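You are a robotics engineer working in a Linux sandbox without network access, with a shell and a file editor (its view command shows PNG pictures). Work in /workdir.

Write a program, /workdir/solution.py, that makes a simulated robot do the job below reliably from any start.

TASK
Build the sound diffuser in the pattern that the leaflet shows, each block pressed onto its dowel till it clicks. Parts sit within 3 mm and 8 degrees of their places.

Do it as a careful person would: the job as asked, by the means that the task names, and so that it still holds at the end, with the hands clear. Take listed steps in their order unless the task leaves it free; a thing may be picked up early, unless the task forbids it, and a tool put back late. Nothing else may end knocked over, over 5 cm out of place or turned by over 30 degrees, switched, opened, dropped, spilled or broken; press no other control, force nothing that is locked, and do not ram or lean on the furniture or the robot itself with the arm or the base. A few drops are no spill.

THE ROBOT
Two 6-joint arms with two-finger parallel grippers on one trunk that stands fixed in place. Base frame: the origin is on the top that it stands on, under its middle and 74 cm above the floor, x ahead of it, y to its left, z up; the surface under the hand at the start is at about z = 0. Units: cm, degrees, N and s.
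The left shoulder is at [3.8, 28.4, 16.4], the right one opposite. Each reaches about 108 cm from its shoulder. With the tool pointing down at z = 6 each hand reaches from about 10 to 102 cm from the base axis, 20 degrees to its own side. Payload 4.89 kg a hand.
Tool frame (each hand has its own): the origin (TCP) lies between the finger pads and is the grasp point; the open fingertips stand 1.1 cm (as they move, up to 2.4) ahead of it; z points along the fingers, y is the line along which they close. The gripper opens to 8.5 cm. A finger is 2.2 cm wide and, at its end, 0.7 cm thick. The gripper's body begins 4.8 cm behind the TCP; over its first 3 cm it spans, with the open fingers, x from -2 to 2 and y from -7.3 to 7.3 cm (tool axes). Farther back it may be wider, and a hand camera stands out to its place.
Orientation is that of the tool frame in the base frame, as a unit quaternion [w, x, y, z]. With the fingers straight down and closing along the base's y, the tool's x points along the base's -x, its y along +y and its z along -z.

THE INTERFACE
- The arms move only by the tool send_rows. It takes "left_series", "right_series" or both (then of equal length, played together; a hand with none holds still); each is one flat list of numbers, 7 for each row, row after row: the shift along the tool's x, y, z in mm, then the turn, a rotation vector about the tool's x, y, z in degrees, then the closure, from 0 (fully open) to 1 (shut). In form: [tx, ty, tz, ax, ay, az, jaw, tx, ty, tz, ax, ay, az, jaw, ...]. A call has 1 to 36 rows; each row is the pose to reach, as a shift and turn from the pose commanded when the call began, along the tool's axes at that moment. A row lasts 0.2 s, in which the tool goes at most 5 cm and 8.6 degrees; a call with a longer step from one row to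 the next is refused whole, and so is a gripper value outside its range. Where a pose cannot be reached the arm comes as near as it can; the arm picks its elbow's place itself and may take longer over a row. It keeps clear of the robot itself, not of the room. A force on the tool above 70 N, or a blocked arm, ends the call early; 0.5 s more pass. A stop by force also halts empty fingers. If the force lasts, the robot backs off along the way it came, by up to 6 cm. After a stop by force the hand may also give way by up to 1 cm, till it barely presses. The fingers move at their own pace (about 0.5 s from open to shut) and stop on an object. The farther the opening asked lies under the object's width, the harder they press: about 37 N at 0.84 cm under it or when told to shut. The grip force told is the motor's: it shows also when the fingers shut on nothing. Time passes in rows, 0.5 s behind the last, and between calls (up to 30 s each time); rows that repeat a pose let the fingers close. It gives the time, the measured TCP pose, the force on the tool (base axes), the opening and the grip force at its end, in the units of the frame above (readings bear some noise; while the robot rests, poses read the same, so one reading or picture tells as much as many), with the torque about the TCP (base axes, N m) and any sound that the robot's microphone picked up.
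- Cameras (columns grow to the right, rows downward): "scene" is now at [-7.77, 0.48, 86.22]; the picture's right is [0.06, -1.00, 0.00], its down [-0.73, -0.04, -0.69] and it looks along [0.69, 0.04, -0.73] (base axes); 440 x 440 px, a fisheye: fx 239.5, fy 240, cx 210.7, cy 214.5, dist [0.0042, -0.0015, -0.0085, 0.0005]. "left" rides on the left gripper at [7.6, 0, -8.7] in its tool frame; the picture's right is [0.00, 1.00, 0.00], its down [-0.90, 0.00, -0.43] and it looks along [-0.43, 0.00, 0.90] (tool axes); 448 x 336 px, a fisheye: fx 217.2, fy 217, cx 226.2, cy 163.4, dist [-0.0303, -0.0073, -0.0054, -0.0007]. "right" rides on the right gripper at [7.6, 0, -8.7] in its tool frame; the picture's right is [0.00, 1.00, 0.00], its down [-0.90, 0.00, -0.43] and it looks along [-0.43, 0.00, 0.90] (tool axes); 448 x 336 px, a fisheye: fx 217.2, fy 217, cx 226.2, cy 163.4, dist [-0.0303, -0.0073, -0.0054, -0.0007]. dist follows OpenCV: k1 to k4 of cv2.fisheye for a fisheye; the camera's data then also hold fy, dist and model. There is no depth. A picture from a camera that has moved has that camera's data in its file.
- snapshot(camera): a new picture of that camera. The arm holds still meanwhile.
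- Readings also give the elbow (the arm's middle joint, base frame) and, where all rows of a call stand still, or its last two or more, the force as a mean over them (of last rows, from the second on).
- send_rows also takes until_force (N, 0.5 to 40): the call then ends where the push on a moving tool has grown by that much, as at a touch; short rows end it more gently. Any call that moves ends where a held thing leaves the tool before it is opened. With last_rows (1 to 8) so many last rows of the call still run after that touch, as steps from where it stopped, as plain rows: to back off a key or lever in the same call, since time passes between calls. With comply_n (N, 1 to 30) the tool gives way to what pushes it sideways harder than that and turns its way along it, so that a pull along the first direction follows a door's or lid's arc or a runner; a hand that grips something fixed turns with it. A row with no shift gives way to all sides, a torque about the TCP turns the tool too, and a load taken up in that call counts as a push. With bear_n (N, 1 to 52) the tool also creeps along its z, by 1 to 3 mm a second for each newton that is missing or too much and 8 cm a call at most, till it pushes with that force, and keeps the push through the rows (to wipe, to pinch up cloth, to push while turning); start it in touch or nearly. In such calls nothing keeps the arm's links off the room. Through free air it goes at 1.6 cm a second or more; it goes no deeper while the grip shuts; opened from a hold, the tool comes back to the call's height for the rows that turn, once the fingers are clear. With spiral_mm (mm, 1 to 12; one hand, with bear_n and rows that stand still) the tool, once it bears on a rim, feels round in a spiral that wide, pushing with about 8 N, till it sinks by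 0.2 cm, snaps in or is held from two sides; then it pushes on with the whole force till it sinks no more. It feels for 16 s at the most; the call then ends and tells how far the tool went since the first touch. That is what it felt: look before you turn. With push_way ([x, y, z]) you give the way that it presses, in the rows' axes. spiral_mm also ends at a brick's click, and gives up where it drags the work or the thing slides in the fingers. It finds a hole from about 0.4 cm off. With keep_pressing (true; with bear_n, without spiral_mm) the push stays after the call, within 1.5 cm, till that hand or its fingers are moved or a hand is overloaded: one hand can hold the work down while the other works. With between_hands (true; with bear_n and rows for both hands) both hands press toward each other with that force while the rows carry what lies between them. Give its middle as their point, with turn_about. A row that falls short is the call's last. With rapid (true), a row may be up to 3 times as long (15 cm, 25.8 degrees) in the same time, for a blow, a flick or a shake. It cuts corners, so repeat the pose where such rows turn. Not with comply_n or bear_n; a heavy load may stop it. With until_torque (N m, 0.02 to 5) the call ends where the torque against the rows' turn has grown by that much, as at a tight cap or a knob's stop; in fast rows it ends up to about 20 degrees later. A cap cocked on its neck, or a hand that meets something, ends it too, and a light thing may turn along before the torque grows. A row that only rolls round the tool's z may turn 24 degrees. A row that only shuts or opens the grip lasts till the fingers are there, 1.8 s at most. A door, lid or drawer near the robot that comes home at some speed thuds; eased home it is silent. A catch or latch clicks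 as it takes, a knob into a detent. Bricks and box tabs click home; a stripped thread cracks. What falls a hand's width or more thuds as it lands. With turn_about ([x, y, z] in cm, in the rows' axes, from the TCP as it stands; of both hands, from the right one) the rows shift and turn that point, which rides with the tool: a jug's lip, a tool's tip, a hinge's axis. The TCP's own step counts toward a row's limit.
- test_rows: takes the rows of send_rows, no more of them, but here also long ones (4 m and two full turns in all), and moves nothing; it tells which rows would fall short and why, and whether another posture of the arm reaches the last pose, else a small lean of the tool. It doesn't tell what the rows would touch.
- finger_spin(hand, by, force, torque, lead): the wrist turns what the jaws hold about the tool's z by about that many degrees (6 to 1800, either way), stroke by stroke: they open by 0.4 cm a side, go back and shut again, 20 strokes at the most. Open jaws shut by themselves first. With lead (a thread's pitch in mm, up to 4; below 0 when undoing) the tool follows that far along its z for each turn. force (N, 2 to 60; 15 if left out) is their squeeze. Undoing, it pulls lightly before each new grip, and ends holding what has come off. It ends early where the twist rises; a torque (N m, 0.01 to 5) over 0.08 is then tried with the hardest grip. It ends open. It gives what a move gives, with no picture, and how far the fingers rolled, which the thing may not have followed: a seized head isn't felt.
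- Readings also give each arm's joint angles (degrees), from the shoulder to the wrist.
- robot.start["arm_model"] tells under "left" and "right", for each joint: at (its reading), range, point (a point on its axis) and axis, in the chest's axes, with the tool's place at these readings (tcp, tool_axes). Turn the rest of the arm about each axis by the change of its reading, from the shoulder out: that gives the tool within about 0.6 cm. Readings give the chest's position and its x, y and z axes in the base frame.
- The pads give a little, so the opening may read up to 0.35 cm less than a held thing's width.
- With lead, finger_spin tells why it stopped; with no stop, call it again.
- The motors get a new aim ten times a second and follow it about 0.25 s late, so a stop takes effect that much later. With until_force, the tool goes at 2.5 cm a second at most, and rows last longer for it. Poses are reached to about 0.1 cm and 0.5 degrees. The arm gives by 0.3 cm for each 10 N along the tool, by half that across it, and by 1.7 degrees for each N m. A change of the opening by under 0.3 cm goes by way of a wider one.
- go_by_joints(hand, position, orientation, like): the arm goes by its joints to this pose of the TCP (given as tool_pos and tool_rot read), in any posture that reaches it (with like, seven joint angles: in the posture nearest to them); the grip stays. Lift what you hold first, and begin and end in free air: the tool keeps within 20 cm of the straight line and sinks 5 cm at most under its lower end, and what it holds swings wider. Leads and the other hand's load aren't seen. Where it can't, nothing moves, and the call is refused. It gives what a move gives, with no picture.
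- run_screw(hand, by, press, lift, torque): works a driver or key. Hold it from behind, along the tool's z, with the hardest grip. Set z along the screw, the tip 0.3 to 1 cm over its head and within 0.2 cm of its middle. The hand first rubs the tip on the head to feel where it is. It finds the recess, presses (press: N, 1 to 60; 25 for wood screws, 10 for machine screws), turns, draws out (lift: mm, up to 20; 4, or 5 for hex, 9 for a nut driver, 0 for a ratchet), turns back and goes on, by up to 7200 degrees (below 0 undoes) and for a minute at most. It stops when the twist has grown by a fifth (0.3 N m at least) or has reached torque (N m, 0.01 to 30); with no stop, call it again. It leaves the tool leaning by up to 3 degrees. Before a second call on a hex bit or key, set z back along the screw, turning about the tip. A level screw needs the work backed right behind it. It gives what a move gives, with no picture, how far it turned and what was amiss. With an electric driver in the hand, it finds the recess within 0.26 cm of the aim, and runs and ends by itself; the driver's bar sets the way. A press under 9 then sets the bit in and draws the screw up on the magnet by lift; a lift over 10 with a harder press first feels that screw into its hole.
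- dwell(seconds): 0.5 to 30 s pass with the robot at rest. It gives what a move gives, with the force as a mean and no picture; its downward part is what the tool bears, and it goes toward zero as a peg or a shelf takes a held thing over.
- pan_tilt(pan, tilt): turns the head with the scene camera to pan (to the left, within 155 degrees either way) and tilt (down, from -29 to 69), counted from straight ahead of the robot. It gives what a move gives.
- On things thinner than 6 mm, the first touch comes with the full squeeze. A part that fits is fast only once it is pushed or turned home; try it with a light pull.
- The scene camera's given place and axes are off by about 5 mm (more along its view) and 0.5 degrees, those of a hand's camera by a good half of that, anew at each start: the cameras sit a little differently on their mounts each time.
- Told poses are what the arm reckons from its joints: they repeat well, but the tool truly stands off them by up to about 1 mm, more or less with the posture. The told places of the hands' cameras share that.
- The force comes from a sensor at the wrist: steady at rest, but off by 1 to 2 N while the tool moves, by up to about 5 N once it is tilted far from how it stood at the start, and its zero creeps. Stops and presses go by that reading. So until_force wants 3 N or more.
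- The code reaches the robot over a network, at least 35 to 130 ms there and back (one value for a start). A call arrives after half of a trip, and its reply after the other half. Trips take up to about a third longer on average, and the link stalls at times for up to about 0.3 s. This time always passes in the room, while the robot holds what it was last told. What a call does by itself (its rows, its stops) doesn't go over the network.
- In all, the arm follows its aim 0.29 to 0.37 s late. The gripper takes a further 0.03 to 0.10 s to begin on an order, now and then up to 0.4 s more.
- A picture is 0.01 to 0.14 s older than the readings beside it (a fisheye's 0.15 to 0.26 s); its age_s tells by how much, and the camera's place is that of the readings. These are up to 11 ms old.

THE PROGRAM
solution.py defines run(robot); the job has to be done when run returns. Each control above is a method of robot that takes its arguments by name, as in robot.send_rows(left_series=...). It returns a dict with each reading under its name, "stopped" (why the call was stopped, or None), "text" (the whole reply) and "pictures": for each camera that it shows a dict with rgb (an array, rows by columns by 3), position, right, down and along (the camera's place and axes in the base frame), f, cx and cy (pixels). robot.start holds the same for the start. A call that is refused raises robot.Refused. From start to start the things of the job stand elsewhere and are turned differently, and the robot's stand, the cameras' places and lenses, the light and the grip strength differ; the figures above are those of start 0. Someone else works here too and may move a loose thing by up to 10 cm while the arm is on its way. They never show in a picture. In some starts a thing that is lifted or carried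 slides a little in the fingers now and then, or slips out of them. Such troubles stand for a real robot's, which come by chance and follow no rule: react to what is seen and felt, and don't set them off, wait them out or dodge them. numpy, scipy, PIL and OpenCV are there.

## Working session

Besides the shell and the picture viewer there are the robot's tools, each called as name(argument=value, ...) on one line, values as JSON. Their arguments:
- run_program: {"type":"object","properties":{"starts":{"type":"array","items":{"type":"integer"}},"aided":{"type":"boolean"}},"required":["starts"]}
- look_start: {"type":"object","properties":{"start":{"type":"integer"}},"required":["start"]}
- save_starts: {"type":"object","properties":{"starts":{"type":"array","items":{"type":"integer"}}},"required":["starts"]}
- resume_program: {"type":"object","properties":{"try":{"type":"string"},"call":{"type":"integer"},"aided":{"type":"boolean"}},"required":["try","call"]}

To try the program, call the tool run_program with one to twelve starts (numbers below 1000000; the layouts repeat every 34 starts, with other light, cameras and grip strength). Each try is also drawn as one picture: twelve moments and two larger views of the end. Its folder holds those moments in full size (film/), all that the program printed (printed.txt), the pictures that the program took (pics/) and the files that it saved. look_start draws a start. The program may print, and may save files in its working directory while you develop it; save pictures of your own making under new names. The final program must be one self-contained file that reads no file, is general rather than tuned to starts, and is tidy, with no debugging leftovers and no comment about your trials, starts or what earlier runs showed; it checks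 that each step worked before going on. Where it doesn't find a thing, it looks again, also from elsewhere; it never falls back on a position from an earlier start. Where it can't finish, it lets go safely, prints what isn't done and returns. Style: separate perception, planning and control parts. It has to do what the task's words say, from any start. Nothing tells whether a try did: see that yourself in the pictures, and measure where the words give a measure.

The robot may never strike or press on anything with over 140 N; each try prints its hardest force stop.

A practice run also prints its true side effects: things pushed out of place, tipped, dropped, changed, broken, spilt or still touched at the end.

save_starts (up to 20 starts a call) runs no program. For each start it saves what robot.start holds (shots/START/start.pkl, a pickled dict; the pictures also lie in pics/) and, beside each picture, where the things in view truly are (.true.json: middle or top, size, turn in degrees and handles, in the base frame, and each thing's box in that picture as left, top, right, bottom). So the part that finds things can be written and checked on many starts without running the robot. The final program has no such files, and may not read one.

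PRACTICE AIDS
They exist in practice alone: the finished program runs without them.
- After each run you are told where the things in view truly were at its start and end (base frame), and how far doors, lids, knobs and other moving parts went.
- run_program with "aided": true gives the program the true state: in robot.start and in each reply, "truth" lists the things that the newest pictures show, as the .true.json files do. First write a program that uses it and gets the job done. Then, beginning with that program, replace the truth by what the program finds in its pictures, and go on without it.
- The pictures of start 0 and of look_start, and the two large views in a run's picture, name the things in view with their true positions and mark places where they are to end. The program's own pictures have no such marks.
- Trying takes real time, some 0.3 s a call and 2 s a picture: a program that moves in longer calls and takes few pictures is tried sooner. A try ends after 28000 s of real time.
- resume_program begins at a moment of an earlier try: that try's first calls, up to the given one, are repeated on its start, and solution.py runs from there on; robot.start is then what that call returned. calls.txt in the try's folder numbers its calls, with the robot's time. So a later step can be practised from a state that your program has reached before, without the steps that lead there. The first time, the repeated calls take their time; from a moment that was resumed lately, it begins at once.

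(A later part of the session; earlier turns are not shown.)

```bash
cd /workdir && cat parts/p5_planning.py
```

```text
# ======================================================================================
# Planning
# ======================================================================================
TRAVEL_HEIGHT = 15.0  # fingers and loads travel above the tallest block
TRAVEL_MARGIN = 2.0
GRASP_MARGIN = 0.25
MOST_TILT = 62.0  # of the tool from straight down
RELEASE_OPENING = 5.6
RESTING = (np.eye(3), turn(Y, 90), turn(Y, -90), turn(Y, 180))  # standing, lying either way, on its head
PARKED = ((-5, 60, 55, 90, 0), (-10, 35, 25, 90, 0))  # joints 2 to 6
NO_SPHERES = np.zeros((0, 4))


def other(side):
    return next(name for name in SIDES if name != side)


def tilt(R):
    """Degrees by which the fingers lean from straight down."""
    return angle_between(R[:3, 2], -Z)


def backed(T, by):
    return shifted(T, -by * T[:3, 2])


def centred(grasp):
    """The same grasp, with the block's axes chosen so that the fingers close along its y."""
    return flat_pose(0, 0, 90 - 90 * round(heading(grasp[:3, 1]) / 90)) @ grasp


def load_spheres(colour, grasp, radius=0.0):
    """Spheres along the edges of a held block, in the tool frame."""
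    points = apply(inverse(grasp), block_outline(colour, 1.5).points)
    return np.column_stack([points, np.full(len(points), radius)])


@functools.lru_cache(maxsize=None)
def grasps(colour):
    """(cost, tool pose in the block's axes) for each way to hold a block, with the fingers closing along its y."""
    block, found = Box(np.eye(4), block_size(colour)), []
    for pitch in (0, 180, *(sign * a for a in (15, 32, 45, 58, 75, 90, 105, 122, 135, 148, 165) for sign in (1, -1))):
        R = turn(Y, pitch) @ DOWN
        side, _, end = np.sign(np.round(-R[:, 2], 3))
        endwise = abs(R[2, 2]) > 0.9
        holds = ((0, 1.8, 0), (0.3, 0.95, 0)) if endwise else ((0, 2.3, 0), (0.2, 1.5, 0), (0.2, 2.3, 0.7), (0.4, 1.5, 0.7))
        for cost, inset, aside in holds:
            pinch = np.array([side * aside, 0, end * max(block.half[2] - inset, 0)])
            grasp = backed(pose(R, pinch), tip_lead(WIDTH) - 1.0)
            palm = moved_spheres(grasp, gripper_spheres(WIDTH)[1])
            if (block.distance(palm[:, :3]) - palm[:, 3]).min() > 0.15 and not any(np.allclose(grasp, g) for _, g in found):
                found.append((cost, grasp))
    return found


@dataclass
class Move:
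    """A route to a pose in free air, from where the hand looks and then goes on to its goal."""
    side: str
    legs: list
    goal: np.ndarray = None
    opening: float = None
    block: Block = None
    cell: tuple = None

    @property
    def ready(self):
        return self.legs[-1][-1]


class Planner:
    def __init__(self, arms, hands, world):
        self.arms, self.hands, self.world = arms, hands, world
        self.failures = []  # (side, tool pose) that didn't work out
        self.hold_yaw = True  # till it is known what stands near the shoulders

    # ---- collisions

    def joints(self, side):
        return self.arms[side].inverse(self.hands[side].T)[0][0]

    def body_spheres(self, side):
        return self.arms[side].spheres(self.hands[side].T, self.hands[side].opening)[0]

    def fixtures(self):
        return np.concatenate([MAST] + [arm.foot for arm in self.arms.values()])

    def load(self, side):
        hand = self.hands[side]
        return load_spheres(hand.block.colour, hand.grasp) if hand.block else NO_SPHERES

    def free_yaws(self, side):
        """The span through which the first joint turns without sweeping a block away with the shoulder housing."""
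        yaws = np.arange(-125.0, 126)
        now = self.joints(side)[0]
        if self.hold_yaw:
            return now - 1, now + 1
        housing = self.arms[side].links(np.pad(yaws[:, None], ((0, 0), (0, 5))))[0]
        room = np.full(len(yaws), 9.0)
        for box in self.world.loose + self.world.placed_boxes():
            room = np.minimum(room, (box.distance(housing[..., :3]) - housing[..., 3]).min(1))
        blocked = yaws[(room < min(0.5, np.interp(now, yaws, room) - 0.05)) & (np.abs(yaws - now) > 0.5)]
        return blocked[blocked < now].max(initial=-126), blocked[blocked > now].min(initial=126)

    def clearance(self, side, poses, opening, load=NO_SPHERES, margin=0.0, but=None, beside=NO_SPHERES):
        """For each tool pose, the room that is left beyond the margin; below 0 it collides or is out of reach."""
        poses = np.reshape(poses, (-1, 4, 4))
        arm = self.arms[side]
        q, spare = arm.inverse(poses)
        low, high = self.free_yaws(side)
        result = np.full(len(poses), -9.0)
        reached = (spare > 1.5) & (q[:, 0] > low) & (q[:, 0] < high)
        if not reached.any():
            return result
        housing, upper, fore, wrist = arm.links(q[reached])
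        pads, rest = gripper_spheres(round(opening, 1))
        hand = moved_spheres(poses[reached], grown(np.concatenate([pads, grown(rest, 0.2), load]), margin))
        links = grown(np.concatenate([upper, fore, wrist], 1), 1.0)
        moving = np.concatenate([hand, links], 1)
        room = np.minimum((hand[..., 2] - hand[..., 3]).min(1), 3.0)
        index, spheres = np.repeat(np.arange(len(moving)), moving.shape[1]), moving.reshape(-1, 4)
        for box in [block for block in self.world.loose if block is not but] + self.world.standing_boxes():
            reach = np.abs(box.T[:3, :3]) @ box.half + 3
            near = np.flatnonzero(spheres[:, 2] - spheres[:, 3] < box.centre[2] + reach[2])
            near = near[(np.abs(spheres[near, :2] - box.centre[:2]) < reach[:2] + spheres[near, 3:]).all(1)]
            np.minimum.at(room, index[near], box.distance(spheres[near, :3]) - spheres[near, 3])
        coarse = grown(hand[:, ::2], 1.0 - 0.5 * margin)
        outer = np.concatenate([coarse, links[:, upper.shape[1]:]], 1)
        gaps = [room, sphere_gap(outer, np.concatenate([MAST, self.arms[other(side)].foot])),
                sphere_gap(np.concatenate([coarse, grown(wrist, 1.0)], 1), np.concatenate([housing, upper[:, :6]], 1)),
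                sphere_gap(coarse, arm.foot), sphere_gap(coarse, fore)]
        if len(beside):
            gaps.append(sphere_gap(np.concatenate([outer, upper, housing], 1), beside) - 2)
        result[reached] = np.min(gaps, axis=0)
        return result

    def effort(self, side, poses):
        """Cost of taking a hand to each pose: far joint travel, reaching across, joints near their limits, past failures."""
        poses = np.reshape(poses, (-1, 4, 4))
        q, spare = self.arms[side].inverse(poses)
        cost = (np.abs(q - self.joints(side)).max(1) / 250 + 0.04 * np.maximum(20 - spare, 0)
                + 0.03 * np.maximum(-SIDES[side] * poses[:, 1, 3], 0))
        for failed_side, T in self.failures:
            if failed_side == side:
                alike = (poses[:, :3, :3] * T[:3, :3]).sum((1, 2)) > 2.75
                cost += 0.8 * (alike & (np.linalg.norm(poses[:, :3, 3] - T[:3, 3], axis=1) < 3))
        return cost

    # ---- routes

    def swing(self, side, A, B):
        """Poses on the way from A to B by the joints, with an even climb."""
        arm = self.arms[side]
        start, end = arm.inverse([A, B])[0]
        share = np.linspace(0, 1, 2 + int(max(np.abs(end - start).max() / 6, np.abs(end - start)[:3].max() / 2)))[1:]
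        poses = arm.forward(start + share[:, None] * (end - start))
        poses[:, 2, 3] = A[2, 3] + share * (B[2, 3] - A[2, 3])
        poses[-1] = B
        return poses

    def route(self, side, goal, beside=NO_SPHERES):
        """Legs that take a hand up, across and down to a pose; None if there are none."""
        hand, arm, load = self.hands[side], self.arms[side], self.load(side)
        carried = np.concatenate([*gripper_spheres(round(hand.opening, 1)), load])

        def room(poses):
            return self.clearance(side, poses, hand.opening, load, TRAVEL_MARGIN, beside=beside).min()

        def raised(poses, height):
            poses = np.array(poses)
            spheres = moved_spheres(poses, carried)
            poses[..., 2, 3] += np.maximum(height - (spheres[..., 2] - spheres[..., 3]).min(-1), 0)
            return poses

        tightest = min(0.0, room(hand.T) - 0.05)
        distance, angle = gap(hand.T, goal)
        if distance < 5 and angle < 20 and room(straight(hand.T, goal)) >= tightest:
            return [straight(hand.T, goal)]
        for height, detour in ((TRAVEL_HEIGHT, False), (22, False), (30, False), (36, False), (22, True), (36, True)):
            stops = list(raised([hand.T, goal], height))
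            if detour:
                stops[1:1] = arm.forward(np.array([(yaw, 0, 85, 85, 90, roll) for yaw, *_, roll in arm.inverse(stops)[0]]))
            legs = [list(raised(self.swing(side, A, B), height)) for A, B in zip(stops, stops[1:])]
            legs = [straight(hand.T, stops[0]), *legs, straight(stops[-1], goal)]
            if room(legs[0]) >= tightest and room(np.concatenate(legs[1:])[1:]) >= 0:
                return legs
        return None

    def free_pose(self, side, poses, opening, load=NO_SPHERES):
        """The first of the poses that has the room needed for travel."""
        room = self.clearance(side, poses, opening, load, TRAVEL_MARGIN)
        return poses[int(np.argmax(room > 0.05))] if room.max() > 0.05 else None

    def is_parked(self, side):
        return any(np.abs(self.joints(side)[1:] - shape).max() < 3 for shape in PARKED)

    def parking(self, side, needed=NO_SPHERES):
        """A route to a raised rest that keeps off the spheres which the other arm needs."""
        arm = self.arms[side]
        yaws = [self.joints(side)[0], *np.arange(-75.0, 91, 15)]
        options = sorted((abs(yaw + 15) / 50 + k, (yaw, *shape)) for yaw in yaws for k, shape in enumerate(PARKED))
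        poses = arm.forward(np.array([q for _, q in options]))
        for T in poses[self.clearance(side, poses, self.hands[side].opening, margin=TRAVEL_MARGIN) > 0]:
            if not len(needed) or sphere_gap(arm.spheres(T, FULL_OPENING)[0], needed) > 3:
                legs = self.route(side, T, beside=self.body_spheres(other(side)))
                if legs:
                    return legs
        return None

    def swept(self, move):
        """Spheres that the arm fills in a move."""
        poses = np.concatenate(move.legs + ([] if move.goal is None else [straight(move.ready, move.goal)]))
        poses = np.concatenate([poses[::3], [move.ready], poses[-1:]])
        load = moved_spheres(poses, self.load(move.side))
        return np.concatenate([self.arms[move.side].spheres(poses, FULL_OPENING), load], 1).reshape(-1, 4)

    # ---- where to look from

    def viewpoint(self, point, distance, way=Z, spread=20, sides=SIDES, unlike=(), but=None):
        """A move to where a hand's camera sees a point, if it can be from the given way and unlike the given views."""
        onto = turn_onto(Z, way)
        ways = [(0, unit(way))] + [(0.45 * k, onto @ turn(axis, k * spread) @ Z) for k in (1, 2) for axis in compass(8)]
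        screens = [box for box in self.world.screens(but) if box.distance(point) > 0]
        costs, poses = [], []
        for cost, out in ways:
            eye = point + distance * out
            hidden = any(box.hides(eye, point + 0.5 * CORNERS, 0.3).any() for box in screens)
            if angle_between(out, Z) < 60 and not hidden:
                for roll in range(0, 360, 45):
                    R = turn_onto(Z, out) @ turn(Z, roll) @ DOWN @ turn(Y, 15)
                    costs.append(cost + sum(1.2 * max(0, 1 - angle_between(view.eye - point, out) / 35)
                                            + 0.8 * max(0, 1 - angle_between(view.axes[0], R[:, 1]) / 110) for view in unlike))
                    poses.append(pose(R, eye - R @ CAMERA_AT))
        trials = [(cost + 0.3 * self.is_parked(side), side, T) for side in sides if poses and not self.hands[other(side)].block
                  for cost, T, room in zip(costs + self.effort(side, poses), poses, self.clearance(
                      side, poses, self.hands[side].opening, self.load(side), TRAVEL_MARGIN)) if room > 0]
        tries = 0
        for _, side, T in sorted(trials, key=lambda trial: trial[0]):
            arm = self.arms[side]
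            own = np.concatenate([part[0] for part in arm.links(arm.inverse(T)[0])[:2]] + [self.fixtures()])
            if sphere_gap(bead(apply(T, CAMERA_AT), point, 1.0, 2.0)[:-1], own) > 0:
                legs, tries = self.route(side, T), tries + 1
                if legs or tries == 8:
                    return legs and Move(side, legs)
        return None

    # ---- picking

    def pick(self, block, purpose):
        """A move to take a block: to "seat" it, to "turn" it a quarter nearer to upright, or to "shift" it."""
        trials = []
        for side in SIDES:
            options = []
            for cost, grasp in grasps(block.colour):
                tools = [block.T @ flat_pose(0, 0, spin) @ grasp for spin in (0, 90, 180, 270)]
                tools = [T for T in tools if tilt(T) <= MOST_TILT]
                later = self.later_cost(side, block, grasp, purpose) if tools else None
                if later is not None:
                    options += [(cost + later + (tilt(T) / 60) ** 2, T) for T in tools]
            if not options:
                continue
            costs, tools = (np.array(column) for column in zip(*options))
            costs += self.effort(side, tools)
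            shut = self.clearance(side, tools, WIDTH, but=block)
            costs, tools, shut = (values[shut > GRASP_MARGIN] for values in (costs, tools, shut))
            for narrowness, opening in ((0, 7.4), (0.3, 6.4), (0.8, 5.6)) if len(tools) else ():
                room = self.clearance(side, tools, opening, but=block)
                total = costs + narrowness + np.maximum(1.2 - room, 0) + np.maximum(0.6 - shut, 0)
                trials += [(cost, side, T, opening) for cost, T, r in zip(total, tools, room) if r > GRASP_MARGIN]
        routes = 0
        for _, side, T, opening in sorted(trials, key=lambda trial: trial[0]):
            ready = self.free_pose(side, [backed(T, by) for by in (7, 10, 13, 17)], FULL_OPENING)
            if (ready is not None and self.clearance(side, straight(ready, T), opening, but=block).min() > GRASP_MARGIN
                    and self.lift(side, T, block)):
                legs, routes = self.route(side, ready), routes + 1
                if legs or routes == 6:
                    return legs and Move(side, legs, T, opening, block)
        return None

    def later_cost(self, side, block, grasp, purpose):
        """What a grasp costs when the block is put down again; None if it doesn't serve the purpose."""
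        if purpose == "seat":
            return tilt(grasp) / 10 if self.seatings(side, block.colour, grasp) else None
        for R in RESTING:
            gain = block.turns_left() - Block(block.colour, pose(R)).turns_left()
            if gain >= (purpose == "turn") and tilt(R @ grasp[:3, :3]) <= MOST_TILT:
                return (tilt(R @ grasp[:3, :3]) / 60) ** 2 - gain
        return None

    def lift(self, side, tool, block):
        """Poses that lift a block clear of its neighbours: straight up, or else back the way the hand came."""
        grasp = inverse(block.T) @ tool
        for way in (Z, unit(Z - tool[:3, 2]), -tool[:3, 2]):
            poses = [shifted(tool, by * way) for by in np.arange(1.0, 12)]
            if self.clearance(side, poses, WIDTH, load_spheres(block.colour, grasp, -0.6), but=block).min() > 0.1:
                return poses
        return None

    def hindrances(self, blocks):
        """Loose blocks that may keep the arms from these, the likeliest first."""
        def nearness(block):
            to_base = min(np.hypot(*(block.centre - arm.base)[:2]) for arm in self.arms.values())
            tall = block.corners()[:, 2].max() > 7
            return min(*(np.linalg.norm(block.centre - target.centre) for target in blocks if target is not block),
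                       self.world.frame_boxes()[0].distance(block.centre) + 2, to_base - 12 if tall else 99)

        return sorted((block for block in self.world.loose if nearness(block) < 16), key=nearness)

    def next_pick(self):
        """The block to take next: one off the frame, one of the colour that is due, or one that is in their way."""
        world = self.world
        due = sorted((block for block in world.loose if block.colour == world.due()), key=Block.turns_left)

        def useful(block):
            return self.pick(block, "turn" if block.turns_left() else "seat")

        for block in world.loose:
            outline = apply(block.T, block_outline(block.colour, 1.1).points)
            if world.frame_boxes()[0].distance(outline * (1, 1, 0)).min() < 0.3:
                move = (block in due and useful(block)) or self.pick(block, "shift")
                if move:
                    return move
        for block in due:
            move = useful(block) or (not block.moves and block.turns_left() == 0 and self.pick(block, "shift"))
            if move:
                return move
        hindrances = self.hindrances(due) if due else []
        for block in hindrances:
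            world.loose.remove(block)
            helps = any(useful(target) for target in due if target is not block)
            world.loose.append(block)
            move = helps and self.pick(block, "shift")
            if move:
                return move
        return next(filter(None, (self.pick(block, "shift") for block in sorted(due + hindrances, key=lambda b: b.moves))), None)

    # ---- putting down

    def seatings(self, side, colour, grasp):
        """(cost, cell, tool pose) for each way to press a block home that is held so."""
        if tilt(grasp) > 20:
            return []
        world = self.world
        cells = [cell for cell in world.free_cells(colour) for _ in range(4)]
        tools = np.array([world.frame @ seat(cell, colour) @ flat_pose(0, 0, 90 * k) @ grasp for k, cell in enumerate(cells)])
        if not cells:
            return []
        room = np.min([self.clearance(side, [shifted(T, by * Z) for T in tools], opening)
                       for opening, by in ((WIDTH, 0), (RELEASE_OPENING, 0), (RELEASE_OPENING, 3), (WIDTH, 7))], axis=0)
        eyes = tools[:, :2, :3] @ CAMERA_AT + tools[:, :2, 3]
        to_base = np.min([np.linalg.norm(tools[:, :2, 3] - arm.base[:2], axis=1) for arm in self.arms.values()], axis=0)
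        costs = (self.effort(side, tools) + 0.06 * np.linalg.norm(eyes - world.frame[:2, 3], axis=1)
                 + np.maximum(1.0 - room, 0) + 0.5 * np.maximum(27 - to_base, 0))
        return sorted((trial for trial, r in zip(zip(costs, cells, tools), room) if r > 0.2), key=lambda trial: trial[0])

    def seating(self, side):
        """A move to over a free dowel for the held block."""
        hand, world = self.hands[side], self.world
        colour = hand.block.colour
        tallest = max([DOWEL_TOP - PLATE_TOP] + [HEIGHTS[placed] for placed in world.placed.values()])
        for _, cell, T in self.seatings(side, colour, hand.grasp)[:6]:
            column = apply(T, self.load(side)[:, :3])[None] + np.arange(0, 12, 2.0)[:, None, None] * Z
            if any(block.distance(column).min() < 0.3 for block in world.loose):
                continue
            ready = self.free_pose(side, [shifted(T, (tallest + by) * Z) for by in (2.5, 5.5, 9, 13)], WIDTH, self.load(side))
            legs = ready is not None and self.route(side, ready)
            if legs:
                return Move(side, legs, T, cell=cell)
        return None

    def descent(self, move):
        """Tool poses from over a cell to just over its dowel, each as far from the neighbours as can be."""
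        world = self.world
        neighbours = [(PLATE_TOP + HEIGHTS[colour], PITCH * (cell_offset(cell) - cell_offset(move.cell)))
                      for cell, colour in world.placed.items() if np.abs(np.subtract(cell, move.cell)).max() == 1]
        shifts = grid(np.linspace(-0.3, 0.3, 7), np.linspace(-0.3, 0.3, 7))
        stops = []
        for level in sorted({top for top, _ in neighbours}, reverse=True):
            gaps = np.min([np.abs(place - shifts).max(1) for top, place in neighbours if top >= level], axis=0)
            best = shifts[(gaps - 0.1 * np.linalg.norm(shifts, axis=1)).argmax()]
            stops += [(*best, level + 0.8), (*best, level - 0.5)]
        stops.append((0, 0, DOWEL_TOP + 0.4))
        return [shifted(move.goal, world.frame[:3, :3] @ stop - PLATE_TOP * Z) for stop in stops]

    def free_spots(self, near, radius):
        """(cost, point) of flat places with room for a block and the hand."""
        world = self.world
        spots = grid(np.arange(16, 66, 2.5), np.arange(world.desk[0] + 10, world.desk[1] - 7, 2.5), [0])
        flat = np.ones(len(spots), bool)
        for board in world.boards:
            edge = Box(board.T, (*BOARD_SIZE[:2], 99)).distance(spots)
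            flat &= np.abs(edge) > radius + 0.8
            spots[edge < 0, 2] = BOARD_SIZE[2]
        boxes = world.loose + world.frame_boxes() + world.leaflet_boxes()
        room = np.min([box.distance(spots + 3 * Z) for box in boxes], axis=0) - radius
        to_base = np.min([np.linalg.norm(spots[:, :2] - arm.base[:2], axis=1) for arm in self.arms.values()], axis=0)
        costs = (0.4 * np.maximum(7 - room, 0) + 0.3 * np.maximum(11 - world.frame_boxes()[0].distance(spots), 0)
                 + 0.3 * np.maximum(32 - to_base, 0) + 0.025 * np.linalg.norm(spots[:, :2] - near[:2], axis=1))
        usable = flat & (room > 1.5) & (to_base > 26)
        chosen = []
        for cost, spot in sorted(zip(costs[usable], spots[usable]), key=lambda pair: pair[0]):
            if len(chosen) < 20 and all(np.linalg.norm(spot - taken) > 4.5 for _, taken in chosen):
                chosen.append((cost, spot))
        return chosen

    def set_down(self, side):
        """A move to over a free spot, where the held block comes to rest as near to upright as the grasp lets it."""
        hand = self.hands[side]
        for R in RESTING:
            if tilt(R @ hand.grasp[:3, :3]) > MOST_TILT + 8:
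                continue
            extent = np.abs(R) @ hand.block.half
            options = [(cost, pose(turn(Z, yaw) @ R, spot + extent[2] * Z) @ hand.grasp)
                       for cost, spot in self.free_spots(hand.T[:3, 3], np.hypot(*extent[:2])) for yaw in range(0, 360, 30)]
            if not options:
                continue
            costs, tools = (np.array(column) for column in zip(*options))
            room = np.min([self.clearance(side, [backed(T, by) for T in tools], opening)
                           for opening, by in ((WIDTH, 0), (7.0, 0), (7.0, 4), (7.0, 9))], axis=0)
            costs += self.effort(side, tools) + np.maximum(1.5 - room, 0)
            for i in [i for i in np.argsort(costs) if room[i] > GRASP_MARGIN][:12]:
                ready = self.free_pose(side, [shifted(tools[i], by * Z) for by in (3, 6, 10, 14)], WIDTH, self.load(side))
                legs = ready is not None and self.route(side, ready)
                if legs:
                    return Move(side, legs, tools[i])
        return None
```

```bash
cd /workdir && cat parts/p6_control.py dev_tail.py
```

```text
# ======================================================================================
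# Control
# ======================================================================================
class Setback(Exception):
    """A step didn't work out; the job looks again and plans anew."""


class Stuck(Exception):
    """The job can't go on."""


def paced(start, leg, stride):
    """One pose for each row along a leg: at most `stride` cm or its like in degrees, and eased at both ends."""
    path = [start, *leg]
    lengths = np.cumsum([0] + [max(d, a / 1.65, 1e-6) for d, a in map(gap, path, path[1:])])
    if lengths[-1] < 1e-3:
        return []
    pace = np.ones(int(np.ceil(lengths[-1] / stride)) + 1)
    pace[[0, -1]] = 0.5
    marks = np.cumsum(pace) / pace.sum() * lengths[-1]
    after = np.minimum(np.searchsorted(lengths, marks), len(path) - 1)
    return [blend(path[i - 1], path[i], (mark - lengths[i - 1]) / (lengths[i] - lengths[i - 1])) for mark, i in zip(marks, after)]


class Body:
    """Moves the arms and takes the pictures."""

    def __init__(self, robot):
        self.robot, self.reading = robot, robot.start
        self.arms = {side: Arm(side, robot.start) for side in SIDES}
        self.hands = {side: Hand(self.measured(side)) for side in SIDES}
        self.lenses = {camera: Lens() for camera in (*SIDES, "scene")}
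        self.jaws = dict.fromkeys(SIDES, 0.0)
        self.clicked = False

    def measured(self, side):
        w, x, y, z = self.reading[side + "_tool_rot"]
        return pose(Rotation.from_quat([x, y, z, w]).as_matrix(), self.reading[side + "_tool_pos"])

    def width(self, side):
        return self.reading[side + "_grip_width"]

    def holds_block(self, side):
        return self.jaws[side] == 1 and abs(self.width(side) - WIDTH) < 0.4

    def send(self, side, poses, **options):
        """One call of rows; tells whether it ran to its end."""
        hand = self.hands[side]
        rows = []
        for T in poses:
            step = inverse(hand.T) @ T
            rows += [*(10 * step[:3, 3]), *rotvec(step[:3, :3]), self.jaws[side]]
        try:
            self.reading = self.robot.send_rows(**{side + "_series": [float(value) for value in rows]}, **options)
        except self.robot.Refused as refusal:
            raise Setback(f"a move was refused: {refusal}")
        self.clicked |= "snap" in str(self.reading.get("heard"))
        stopped = self.reading["stopped"]
        hand.T = self.measured(side) if stopped or "bear_n" in options else poses[-1]
        return not stopped

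    def follow(self, side, legs, stride=4.6, **options):
        """Runs along legs of poses; tells whether the hand got to their end."""
        poses = [self.hands[side].T]
        for leg in legs:
            poses += paced(poses[-1], leg, stride)
        poses = poses[1:] + poses[-1:]
        while poses:
            count = 1
            while count < min(36, len(poses)) and gap(self.hands[side].T, poses[count])[1] < 100:
                count += 1
            if not self.send(side, poses[:count], **options):
                return False
            poses = poses[count:]
        return True

    def travel(self, side, legs, stride=4.6):
        """Runs along legs through free air."""
        arrived = self.follow(side, legs, stride)
        hand = self.hands[side]
        distance, angle = gap(self.measured(side), hand.T)
        if distance > 0.15 or angle > 0.8:
            hand.T = self.measured(side)
        if not arrived or distance > 1.5 or angle > 5:
            raise Setback(f"the {side} hand didn't arrive: {self.reading['stopped']}")

    def feel(self, side, poses, force, stride=0.5):
        """Runs slowly along poses; tells whether the hand met that force on the way."""
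        return not self.follow(side, [poses], stride, until_force=force)

    def search_hole(self, side):
        """Feels round for the dowel with the held block, and presses it on."""
        down = [float(value) for value in -Z @ self.hands[side].T[:3, :3]]
        self.send(side, [self.hands[side].T] * 5, bear_n=12, spiral_mm=4, push_way=down)

    def relax(self, side):
        """Takes the push off the hand, which stays where it is."""
        self.send(side, [self.measured(side)] * 2)

    def grip(self, side, opening):
        self.jaws[side] = 1 - opening / FULL_OPENING
        self.send(side, [self.hands[side].T])
        self.hands[side].opening = WIDTH if self.holds_block(side) else max(opening, self.width(side))

    def turn_head(self, pan, tilt_down):
        self.reading = self.robot.pan_tilt(pan=pan, tilt=tilt_down)

    def view(self, camera, picture):
        spheres = [MAST]
        for side, arm in self.arms.items():
            spheres += [arm.foot, arm.spheres(self.measured(side), self.width(side))[0]]
        return View(picture, self.lenses[camera], np.concatenate(spheres))

    def look(self, camera):
        return self.view(camera, self.robot.snapshot(camera=camera)["pictures"][camera])


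def go(body, planner, move):
    """Runs the route of a move, once the other arm has made way for all of it."""
    idle, needed = other(move.side), planner.swept(move)
    in_the_way = sphere_gap(planner.body_spheres(idle), needed) < 2.5
    if in_the_way or not planner.is_parked(idle):
        legs = planner.parking(idle, needed)
        if legs:
            body.travel(idle, legs)
    try:
        if sphere_gap(planner.body_spheres(idle), needed) < 2.5:
            raise Setback(f"the {idle} arm can't make way")
        body.travel(move.side, move.legs)
    except Setback:
        planner.failures.append((move.side, move.ready if move.goal is None else move.goal))
        raise




# ---------------- dev instrumentation
import pickle, time, traceback, builtins
np.set_printoptions(precision=2, suppress=True, linewidth=200)
_S = dict(shots=[], t0=time.time(), b=None, calls=0)
def log(*a):
    b = _S['b']
    with open('log.txt', 'a') as f: builtins.print(f"[{b.body.reading['t'] if b else 0:.0f} p{len(_S['shots'])}]", *a, file=f)
def print(*a): log('PRINT', *a)
def bs(b): return f"{b.colour}{b.centre} t{angle_between(b.T[:3,2],Z):.0f} s{b.support:.2f}"
def gs(g): return f"{g[:3,3]} {rotvec(g[:3,:3]@DOWN.T)}"
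def spy(owner, name, after):
    f = getattr(owner, name) if owner else globals()[name]
    def g(*a, **k):
        t = time.process_time(); r = f(*a, **k); after(r, time.process_time() - t, *a, **k); return r
    setattr(owner, name, g) if owner else globals().__setitem__(name, g)
def _state():
    b = _S['b']; w = b.world
    return dict(frame=w.frame, sheet=w.sheet, desk=w.desk, boards=[x.T for x in w.boards], loose=[(x.colour, x.T, x.ends_known, x.moves) for x in w.loose], pattern=dict(w.pattern), placed=dict(w.placed),
                hands={s: (h.T, h.opening, h.block.colour if h.block else None, h.grasp) for s, h in b.body.hands.items()}, lenses={c: (l.error, l.hue) for c, l in b.body.lenses.items()})
def _view(r, dt, self, camera, picture):
    r.n = len(_S['shots'])
    _S['shots'].append(dict(cam=camera, pic={k: v for k, v in picture.items() if k != 'rgb'}, png=cv2.imencode('.png', np.asarray(picture['rgb'], np.uint8))[1], tag='',
                            reading={k: v for k, v in self.reading.items() if k not in ('pictures', 'arm_model', 'truth', 'text')}, state=_state()))
spy(Body, 'view', _view)
def _send(r, dt, self, side, poses, **o):
    _S['calls'] += 1; R = self.reading
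    if R['stopped'] or R.get('heard') or 'bear_n' in o: log('  send', side[0], o, 'p', R[side + '_tool_pos'], 'F', R[side + '_ft_force'], 'w', R[side + '_grip_width'], (R['stopped'] or '')[:60], R.get('heard'))
spy(Body, 'send', _send)
spy(Scout, 'check_shoulders', lambda r, dt, s: log('shoulders', [bs(b) for b in s.world.loose], [s.planner.free_yaws(k) for k in SIDES]))
spy(Scout, 'survey', lambda r, dt, s: log('survey', s.world.desk, s.world.frame[:2, 3], round(heading(s.world.frame[:, 0]), 1), ''.join(c[:3][-1] + c[0] for c in s.world.pattern.values()), [l.error[:3] for l in s.body.lenses.values()], '\n   ' + '\n   '.join(bs(b) for b in s.world.loose)))
spy(Scout, 'look_at', lambda r, dt, s, p, d, n=1, **k: log('look_at', np.array(p), d, len(r), 'of', n) if d < 43 or not r else 0)
spy(Scout, 'add_blocks', lambda r, dt, s, v, near=None, radius=0: log('add', near, {c: s.missing(c) for c in COLOURS if s.missing(c)}))
spy(Scout, 'lose', lambda r, dt, s, b: log('LOSE', bs(b)))
spy(Scout, 'find_frame', lambda r, dt, s: log('FINDFRAME', s.world.frame[:2, 3], round(heading(s.world.frame[:, 0]), 1)))
spy(Scout, 'track_block', lambda r, dt, s, b, v: log('tracked', bs(b), b.ends_known, len(b.views)))
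spy(None, 'hole_contrast', lambda r, dt, v, b, e, s: log('  hole', b.colour, e, round(r, 3), 't', round(angle_between(b.T[:3, 2], Z))) if r is not None else 0)
spy(None, 'fit_held', lambda r, dt, v, c, T: log('  held', c, round(r.support, 2), r.count, (inverse(T) @ r.T)[:3, 3], rotvec((inverse(T) @ r.T)[:3, :3])))
spy(None, 'track_frame', lambda r, dt, v, w, o=(): log('  frame', None if r is None else ((inverse(w.frame) @ r)[:2, 3], round(heading((inverse(w.frame) @ r)[:, 0]), 2)), round(fit_frame([v], w, w.frame if r is None else r, (.15,), o).support, 2)))
spy(Planner, 'next_pick', lambda r, dt, s: log('pick', r and (r.side, bs(r.block), r.opening, 'tilt', round(tilt(r.goal)), 'pitch', round(tilt(inverse(r.block.T) @ r.goal))), f'{dt:.1f}s'))
spy(Planner, 'set_down', lambda r, dt, s, side: log('set_down', r and (r.goal[:3, 3], round(tilt(r.goal))), f'{dt:.1f}s'))
spy(Planner, 'seating', lambda r, dt, s, side: log('NO SEATING', gs(s.hands[side].grasp)) if not r else 0)
spy(Builder, 'leave_on', lambda r, dt, s, side, cell: log('PLACED', cell, s.world.placed[cell], len(s.world.placed)))
_init = Builder.__init__
def _i(self, robot): _init(self, robot); _S['b'] = self
Builder.__init__ = _i
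_run = run
def run(robot):
    try: _run(robot)
    except Exception: log('CRASH', traceback.format_exc())
    log('END placed', len(_S['b'].world.placed), 'calls', _S['calls'], 'real', round(time.time() - _S['t0']), 'cpu', round(time.process_time()))
    pickle.dump(dict(shots=_S['shots'], state=_state()), open('dev.pkl', 'wb'))
```

```bash
cd /workdir && cat parts/p7_task.py
```

```text
# ======================================================================================
# The job: looking about
# ======================================================================================
SURVEY_SPOTS = ((58, 54), (40, 54), (22, 54), (22, 31), (40, 31), (58, 31), (44, 9), (22, 9))  # on the left half
HOLE_CONTRAST = 0.1


class Scout:
    """Decides where to look, and keeps the world model in step with the pictures."""

    def __init__(self, body, planner, world):
        self.body, self.planner, self.world = body, planner, world
        self.lost_near = []  # places from where blocks went missing
        self.unfound = 0  # blocks that the last thorough search didn't turn up

    def held(self):
        return [Block(hand.block.colour, hand.T @ inverse(hand.grasp)) for hand in self.body.hands.values() if hand.block]

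    def missing(self, colour):
        known = [block.colour for block in self.world.loose + self.held()] + list(self.world.placed.values())
        return EACH - known.count(colour)

    def look_at(self, point, distance, count=1, **wishes):
        """Up to `count` pictures of a point, each from elsewhere."""
        views = []
        for _ in range(count + 2):
            move = self.planner.viewpoint(np.array(point, float), distance, unlike=views, **wishes)
            if not move:
                break
            try:
                go(self.body, self.planner, move)
            except Setback:
                continue
            views.append(self.body.look(move.side))
            if len(views) == count:
                break
        return views

    def sweep(self, distance=44):
        """Pictures of the whole desk."""
        return [view for side, sign in SIDES.items() for x, y in SURVEY_SPOTS
                for view in self.look_at((x, sign * y, 0), distance, sides=[side]) or self.look_at((x, sign * y, 0), distance)]

    def learn_hues(self, views):
        for lens in self.body.lenses.values():
            lens.learn_hue([view for view in views if view.lens is lens])

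    def check_shoulders(self):
        """Finds the tall blocks that a shoulder could sweep away, before either arm turns."""
        body, planner = self.body, self.planner
        views = [body.view(camera, picture) for camera, picture in body.reading["pictures"].items()]
        for side, hand in body.hands.items():
            body.travel(side, [straight(hand.T, shifted(hand.T, max(0, 38 - hand.T[2, 3]) * Z))])
        for side, arm in body.arms.items():
            for shape in ((18, 58, 40, 90, 0), (-3, 82, 52, 90, 0), PARKED[0]):
                goal = arm.forward(np.array([(planner.joints(side)[0], *shape)]))[0]
                legs = planner.route(side, goal, beside=planner.body_spheres(other(side)))
                if legs:
                    body.travel(side, legs)
                    views += [] if shape is PARKED[0] else [body.look(side)]
        body.turn_head(0, 62)
        views.append(body.look("scene"))
        self.learn_hues(views)
        for colour in ("blue", "black"):
            self.world.loose += search_blocks(views, self.world, colour, planner.fixtures(), ((3, 34), (-70, 70)))
        planner.hold_yaw = False

    def survey(self):
        """Finds all the things of the job and reads the leaflet."""
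        world = self.world
        self.check_shoulders()
        for distance in (44, 50, 46):
            views = self.sweep(distance)
            self.learn_hues(views)
            world.desk, world.sheet = search_desk(views), search_sheet(views)
            frame = search_frame(views, world)
            if world.sheet is not None and frame.support > 0.2:
                break
        else:
            raise Stuck("the frame or the leaflet isn't to be seen")
        world.frame = frame.T
        views = self.calibrate(views)
        world.boards = search_boards(views, world)
        world.loose = []
        self.add_blocks(views)
        self.read_pattern(views)

    def calibrate(self, views):
        """Learns from pictures of the frame how the hand cameras sit; gives the pictures that still show it truly."""
        world = self.world
        for _ in range(3):
            close = [view for side in SIDES for view in self.look_at(apply(world.frame, 2 * Z), 25, 3, sides=[side])]
            latest = search_frame(close[-2:] or views, world)
            moved = latest.support > 0.2 and gap(latest.T, world.frame)[0] > 1.5
            if moved:
                world.frame, views = latest.T, self.sweep()
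                continue
            fit = fit_frame(views + close, world, world.frame, (0.6, 0.5, 0.4, 0.3, 0.2, 0.15, 0.15), calibrate=True)
            if fit.support > 0.55:
                world.frame = fit.T
                if hanger_lead(views + close, fit.T, world.loose) < 0:
                    world.frame = fit.T @ flat_pose(0, 0, 180)
                return views + close
            for lens in self.body.lenses.values():
                lens.error = np.zeros(6)
            views = self.sweep()
            world.frame = search_frame(views, world).T
        raise Stuck("the frame isn't to be seen well")

    def read_pattern(self, views):
        """Reads the leaflet till three pictures agree."""
        world = self.world
        chart, readings = apply(world.sheet, (*CHART_AT, 1.0)), []
        for distance in (30, 24, 36, None):
            readings += filter(None, (read_chart(view, world.sheet, world.loose) for view in views))
            likeliest_reading = max(readings, key=readings.count, default=None)
            if readings.count(likeliest_reading) >= (3 if distance else 1):
                world.pattern = likeliest_reading
                return
            views = self.look_at(chart, distance, 2, way=world.sheet[:3, 2] + 0.3 * Z, spread=15) if distance else []
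        raise Stuck("the leaflet's pattern can't be read")

    def add_blocks(self, views, near=None, radius=0.0):
        """Adds the missing blocks that these pictures show, all over the desk or near a point."""
        region = {} if near is None else {"region": [(middle - radius, middle + radius) for middle in near[:2]]}
        for colour in ("orange", "blue", "black", "cream"):
            if views and self.missing(colour) > 0:
                self.world.loose += search_blocks(views, self.world, colour, self.planner.fixtures(), **region)

    def examine_doubtful(self):
        """Takes a close look at blocks that the pictures leave in doubt, and drops those that are too many."""
        world = self.world
        for block in sorted(world.loose, key=lambda block: block.support):
            if not block.examined and (block.support < 0.65 or self.missing(block.colour) < 0):
                block.examined = True
                views = self.look_at(block.centre, 26, 2, but=block)
                if views:
                    world.loose.remove(block)
                    region = [(middle - 7, middle + 7) for middle in block.centre[:2]]
                    for found in search_blocks(views, world, block.colour, self.planner.fixtures(), region):
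                        found.examined = True
                        world.loose.append(found)
        for block in sorted(world.loose, key=lambda block: block.support):
            if self.missing(block.colour) < 0:
                world.loose.remove(block)

    def find_blocks(self):
        """Looks for the blocks that are missing: near where they were, all over the desk, then in its hidden corners."""
        def lacking():
            self.examine_doubtful()
            return sum(self.missing(colour) for colour in COLOURS)

        views = []
        while self.lost_near:
            point = self.lost_near.pop() * (1, 1, 0) + 3 * Z
            if lacking() > self.unfound:
                views = self.look_at(point, 36, 3)
                self.confirm_frame(views)
                self.add_blocks(views, point, 24)
        world = self.world
        if lacking() > self.unfound or not any(block.colour == world.due() for block in world.loose):
            views += self.sweep(46)
            self.confirm_frame(views)
            world.boards = search_boards(views, world)
            self.add_blocks(views)
            spots = grid(np.arange(5, 76, 3), np.arange(world.desk[0] + 2, world.desk[1], 3), [2.5])
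            spots = spots[np.min([box.distance(spots) for box in world.screens() + world.leaflet_boxes()], axis=0) > 1.5]
            for _ in range(14):
                if not lacking():
                    break
                seen = sum(view.sees(spots, world.screens()) * (30 / np.linalg.norm(spots - view.eye, axis=1)) ** 2 for view in views)
                spot = spots[np.argmin(seen)]
                spots = spots[np.linalg.norm(spots - spot, axis=1) > 9]
                close = self.look_at(spot, 32)
                views += close
                self.add_blocks(close, spot, 20)
        self.unfound = lacking()

    def confirm_frame(self, views):
        """Finds the frame anew if the nearest of these pictures shows its place, but not the frame."""
        world = self.world
        for view in best_views(views, apply(world.frame, 3 * Z), [], 1):
            if view.sees(world.frame_boxes()[0].corners()).mean() > 0.7 and track_frame(view, world, self.held()) is None:
                self.find_frame()

    def find_frame(self):
        world = self.world
        middle = world.frame[:3, 3]
        views = self.look_at(middle + 4 * Z, 40, 2)
        fit = search_frame(views, world, *[(c - 16, c + 16) for c in middle[:2]])
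        if fit.support < 0.5:
            fit = search_frame(self.sweep(46), world)
        if fit.support < 0.35:
            raise Setback("the frame isn't to be seen")
        world.frame = fit.T

    def lose(self, block):
        self.world.loose.remove(block)
        self.lost_near.append(block.centre)

    def review(self, view, but=None):
        """Forgets the blocks that a picture shows to be gone from their places."""
        for block in list(self.world.loose):
            if block is not but and seems_gone(view, block, self.world.screens(block) + self.held()):
                self.lose(block)

    def track_block(self, block, view):
        """Refines a block's pose and ends from a close picture."""
        world = self.world
        self.review(view, block)
        screens = world.screens(block)
        supports = screens + world.boards + world.frame_boxes()
        fit = refit_block([view], block.colour, block.T, screens, supports)
        if fit.support < 0.5:
            self.lose(block)
            raise Setback(f"a {block.colour} block isn't where it was")
        joint = fit_block([view] + block.views[:3], block.colour, fit.T, screens, (0.4, 0.3, 0.25), 0.7)
        agreed = joint.support > fit.support - 0.2 and gap(joint.T, fit.T)[0] < 0.5
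        same_axis = fit.T[:3, 2] @ block.T[:3, 2] > 0.8
        block.T, block.views = (joint.T, [view] + block.views) if agreed else (fit.T, [view])
        block.T, block.ends_known = settled(block, world), block.ends_known and same_axis
        if not block.ends_known and block.T[2, 2] < -0.5:
            block.turn_ends()
        for end in (1, -1):
            contrast = hole_contrast(view, block, end, screens)
            if contrast is not None:
                if (contrast > HOLE_CONTRAST) == (end == 1):
                    block.turn_ends()
                block.ends_known = True
                break

    def seek_hole(self, block):
        """Looks at an end of a lying block, to see whether that is the one with the hole."""
        block.ends_sought = True
        middle = apply(self.world.frame, 0 * Z)
        for end in sorted((1, -1), key=lambda end: -end * block.T[:3, 2] @ (unit(middle - block.centre) + 3 * Z)):
            normal = end * block.T[:3, 2]
            point = block.centre + (block.half[2] + 0.6) * normal
            if not block.ends_known and normal[2] > -0.25:
                for view in self.look_at(point, 19, way=normal + 0.85 * Z, spread=8, but=block):
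                    self.track_block(block, view)

    def track_held(self, side, view):
        """Measures how the block sits in the fingers."""
        hand, tool = self.body.hands[side], self.body.measured(side)
        fit = fit_held(view, hand.block.colour, tool @ inverse(hand.grasp))
        if fit.support > 0.35:
            hand.grasp = inverse(fit.T) @ tool


# ======================================================================================
# The job: building
# ======================================================================================
MOST_STEPS = 220


class Builder:
    def __init__(self, robot):
        self.world, self.body = World(), Body(robot)
        self.planner = Planner(self.body.arms, self.body.hands, self.world)
        self.scout = Scout(self.body, self.planner, self.world)
        self.misses = 0  # of the held block at the dowel

    def build(self):
        self.scout.survey()
        for _ in range(MOST_STEPS):
            try:
                side = self.busy_hand()
                if side:
                    self.deliver(side)
                elif self.world.due():
                    self.fetch()
                else:
                    return
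            except Setback as setback:
                print("Trying again:", setback)
        raise Stuck("too many tries")

    def busy_hand(self):
        """The hand that holds a block, if any; one that has lost its block is opened."""
        for side, hand in self.body.hands.items():
            if hand.block and self.body.holds_block(side):
                return side
            if hand.block:
                print(f"A {hand.block.colour} block has slipped out of the {side} hand.")
                self.scout.lost_near.append(apply(hand.T @ inverse(hand.grasp), 0 * Z))
                hand.block = None
                self.body.travel(side, [straight(hand.T, shifted(hand.T, max(0, 20 - hand.T[2, 3]) * Z))])
                self.body.grip(side, FULL_OPENING)
        return None

    def is_ready(self, move):
        distance, angle = gap(self.body.hands[move.side].T, move.ready)
        return distance < 3.5 and angle < 12

    def fetch(self):
        """Goes to the next block, looks at it and takes it."""
        scout, planner = self.scout, self.planner
        scout.find_blocks()
        move = planner.next_pick()
        if not move:
            raise Stuck(f"no {self.world.due()} block can be found or reached")
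        block = move.block
        if block.turns_left() == 1 and not (block.ends_known or block.ends_sought):
            scout.seek_hole(block)
            return
        go(self.body, planner, move)
        scout.track_block(block, self.body.look(move.side))
        if not scout.lost_near:
            move = planner.next_pick()
            if move and move.block is block and self.is_ready(move):
                self.take(move)

    def take(self, move):
        body, planner, side, block = self.body, self.planner, move.side, move.block
        hand = body.hands[side]
        go(body, planner, move)
        body.grip(side, move.opening)
        touched = body.feel(side, [move.goal], 6)
        if not touched:
            body.grip(side, 0)
        if touched or not body.holds_block(side):
            planner.failures.append((side, move.goal))
            body.grip(side, min(FULL_OPENING, max(move.opening, body.width(side) + 0.8)))
            self.withdraw(side, move.ready)
            self.scout.lose(block)
            raise Setback(f"the {block.colour} block wasn't grasped")
        lift = planner.lift(side, move.goal, block)
        self.world.loose.remove(block)
        hand.block, hand.grasp, self.misses = block, centred(inverse(block.T) @ move.goal), 0
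        cell = self.cell_under(block)
        if cell and self.holds_fast(side):
            self.leave_on(side, cell)
            return
        body.travel(side, [lift], 2.5)
        self.scout.track_held(side, body.look(side))

    def withdraw(self, side, to):
        """Draws the empty hand back, and opens it."""
        self.body.travel(side, [straight(self.body.hands[side].T, to)], 2.5)
        self.body.grip(side, FULL_OPENING)

    def cell_under(self, block):
        """The free cell of its own colour on which a block sits home, if any."""
        return next((cell for cell in self.world.free_cells(block.colour) if block.turns_left() == 0
                     and gap(self.world.frame @ seat(cell, block.colour), block.T)[0] < 0.4), None)

    def holds_fast(self, side):
        """Tries the held block with a light pull."""
        body = self.body
        body.relax(side)
        seated = body.hands[side].T
        fast = body.feel(side, [shifted(seated, 0.9 * Z)], 4.5, 0.15) and body.holds_block(side)
        if fast:
            body.follow(side, [[seated]], 0.3)
        return fast

    def deliver(self, side):
        """Takes the held block to its dowel, or else to a free spot."""
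        body, planner, scout, world = self.body, self.planner, self.scout, self.world
        hand = body.hands[side]
        move = hand.block.colour == world.due() and self.misses < 4 and planner.seating(side)
        if not move:
            self.set_down(side)
            return
        go(body, planner, move)
        view = body.look(side)
        scout.track_held(side, view)
        scout.review(view)
        frame = track_frame(view, world, scout.held())
        if frame is None:
            planner.failures.append((side, move.goal))
            scout.find_frame()
            raise Setback("the frame wasn't where it had been")
        world.frame = frame
        move = planner.seating(side)
        if move and self.is_ready(move):
            self.press_on(move)

    def press_on(self, move):
        """Lowers the held block between its neighbours, and presses it onto the dowel till it clicks."""
        body, side = self.body, move.side
        hand = body.hands[side]

        def height():
            return body.measured(side)[2, 3] - move.goal[2, 3]

        path = self.planner.descent(move)
        over = shifted(path[0], (move.ready[2, 3] - path[0][2, 3]) * Z)
        body.clicked = False
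        body.travel(side, [straight(hand.T, over)], 1.5)
        if not body.feel(side, path, 6, 0.35):
            body.feel(side, [shifted(move.goal, -0.7 * Z)], 12, 0.15)
        if not body.clicked and body.holds_block(side) and height() < 0.5:
            body.feel(side, [shifted(hand.T, -0.9 * Z)], 18, 0.15)
        if not body.clicked and body.holds_block(side) and self.misses and height() < DOWEL_TOP - PLATE_TOP + 0.4:
            body.search_hole(side)
        if body.holds_block(side) and (body.clicked or (height() < 0.5 and self.holds_fast(side))):
            self.leave_on(side, move.cell)
            return
        self.misses += 1
        if self.misses > 1:
            self.planner.failures.append((side, move.goal))
        body.travel(side, [straight(hand.T, shifted(hand.T, (move.ready[2, 3] - hand.T[2, 3]) * Z))], 1.0)
        raise Setback("the block didn't click home")

    def leave_on(self, side, cell):
        body, hand = self.body, self.body.hands[side]
        self.world.placed[cell], hand.block = hand.block.colour, None
        body.relax(side)
        body.grip(side, RELEASE_OPENING)
        self.withdraw(side, shifted(hand.T, max(5, TRAVEL_HEIGHT + 2.5 - hand.T[2, 3]) * Z))

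    def set_down(self, side):
        """Puts the held block down on a free spot, and lets go of it once the desk bears it."""
        body, planner, scout = self.body, self.planner, self.scout
        hand = body.hands[side]
        move = planner.set_down(side)
        if not move:
            raise Stuck("there is no room to put a block down")
        go(body, planner, move)
        view = body.look(side)
        scout.track_held(side, view)
        scout.review(view)
        move = planner.set_down(side)
        if not (move and self.is_ready(move)):
            return
        go(body, planner, move)
        borne = body.feel(side, [shifted(move.goal, -1.6 * Z)], 4, 0.25)
        if not body.holds_block(side):
            return
        if not borne or body.measured(side)[2, 3] > move.goal[2, 3] + 1.5:
            planner.failures.append((side, move.goal))
            body.travel(side, [straight(hand.T, move.ready)], 1.5)
            raise Setback("the spot isn't as it looked")
        block, hand.block = hand.block, None
        block.T, block.views, block.moves = hand.T @ inverse(hand.grasp), [], block.moves + 1
        block.T = settled(block, self.world)
        self.world.loose.append(block)
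        body.relax(side)
        body.grip(side, 7.0)
        self.withdraw(side, backed(hand.T, 9))

    def finish(self):
        """Lets go of what is still held, takes the hands away, and tells what isn't done."""
        for _ in range(6):
            try:
                side = self.busy_hand()
                if side:
                    self.set_down(side)
                    continue
                for side in SIDES:
                    legs = self.planner.parking(side)
                    if legs and not self.planner.is_parked(side):
                        self.body.travel(side, legs)
                break
            except (Setback, Stuck) as trouble:
                print("While clearing the hands:", trouble)
        left = [cell for cell in CELLS if cell not in self.world.placed]
        print(f"Not done: the dowels at (row, column) {left} have no block." if left else "All twelve blocks have clicked home.")


def run(robot):
    builder = Builder(robot)
    try:
        builder.build()
    except (Setback, Stuck) as reason:
        print("Stopping:", reason)
    builder.finish()
```

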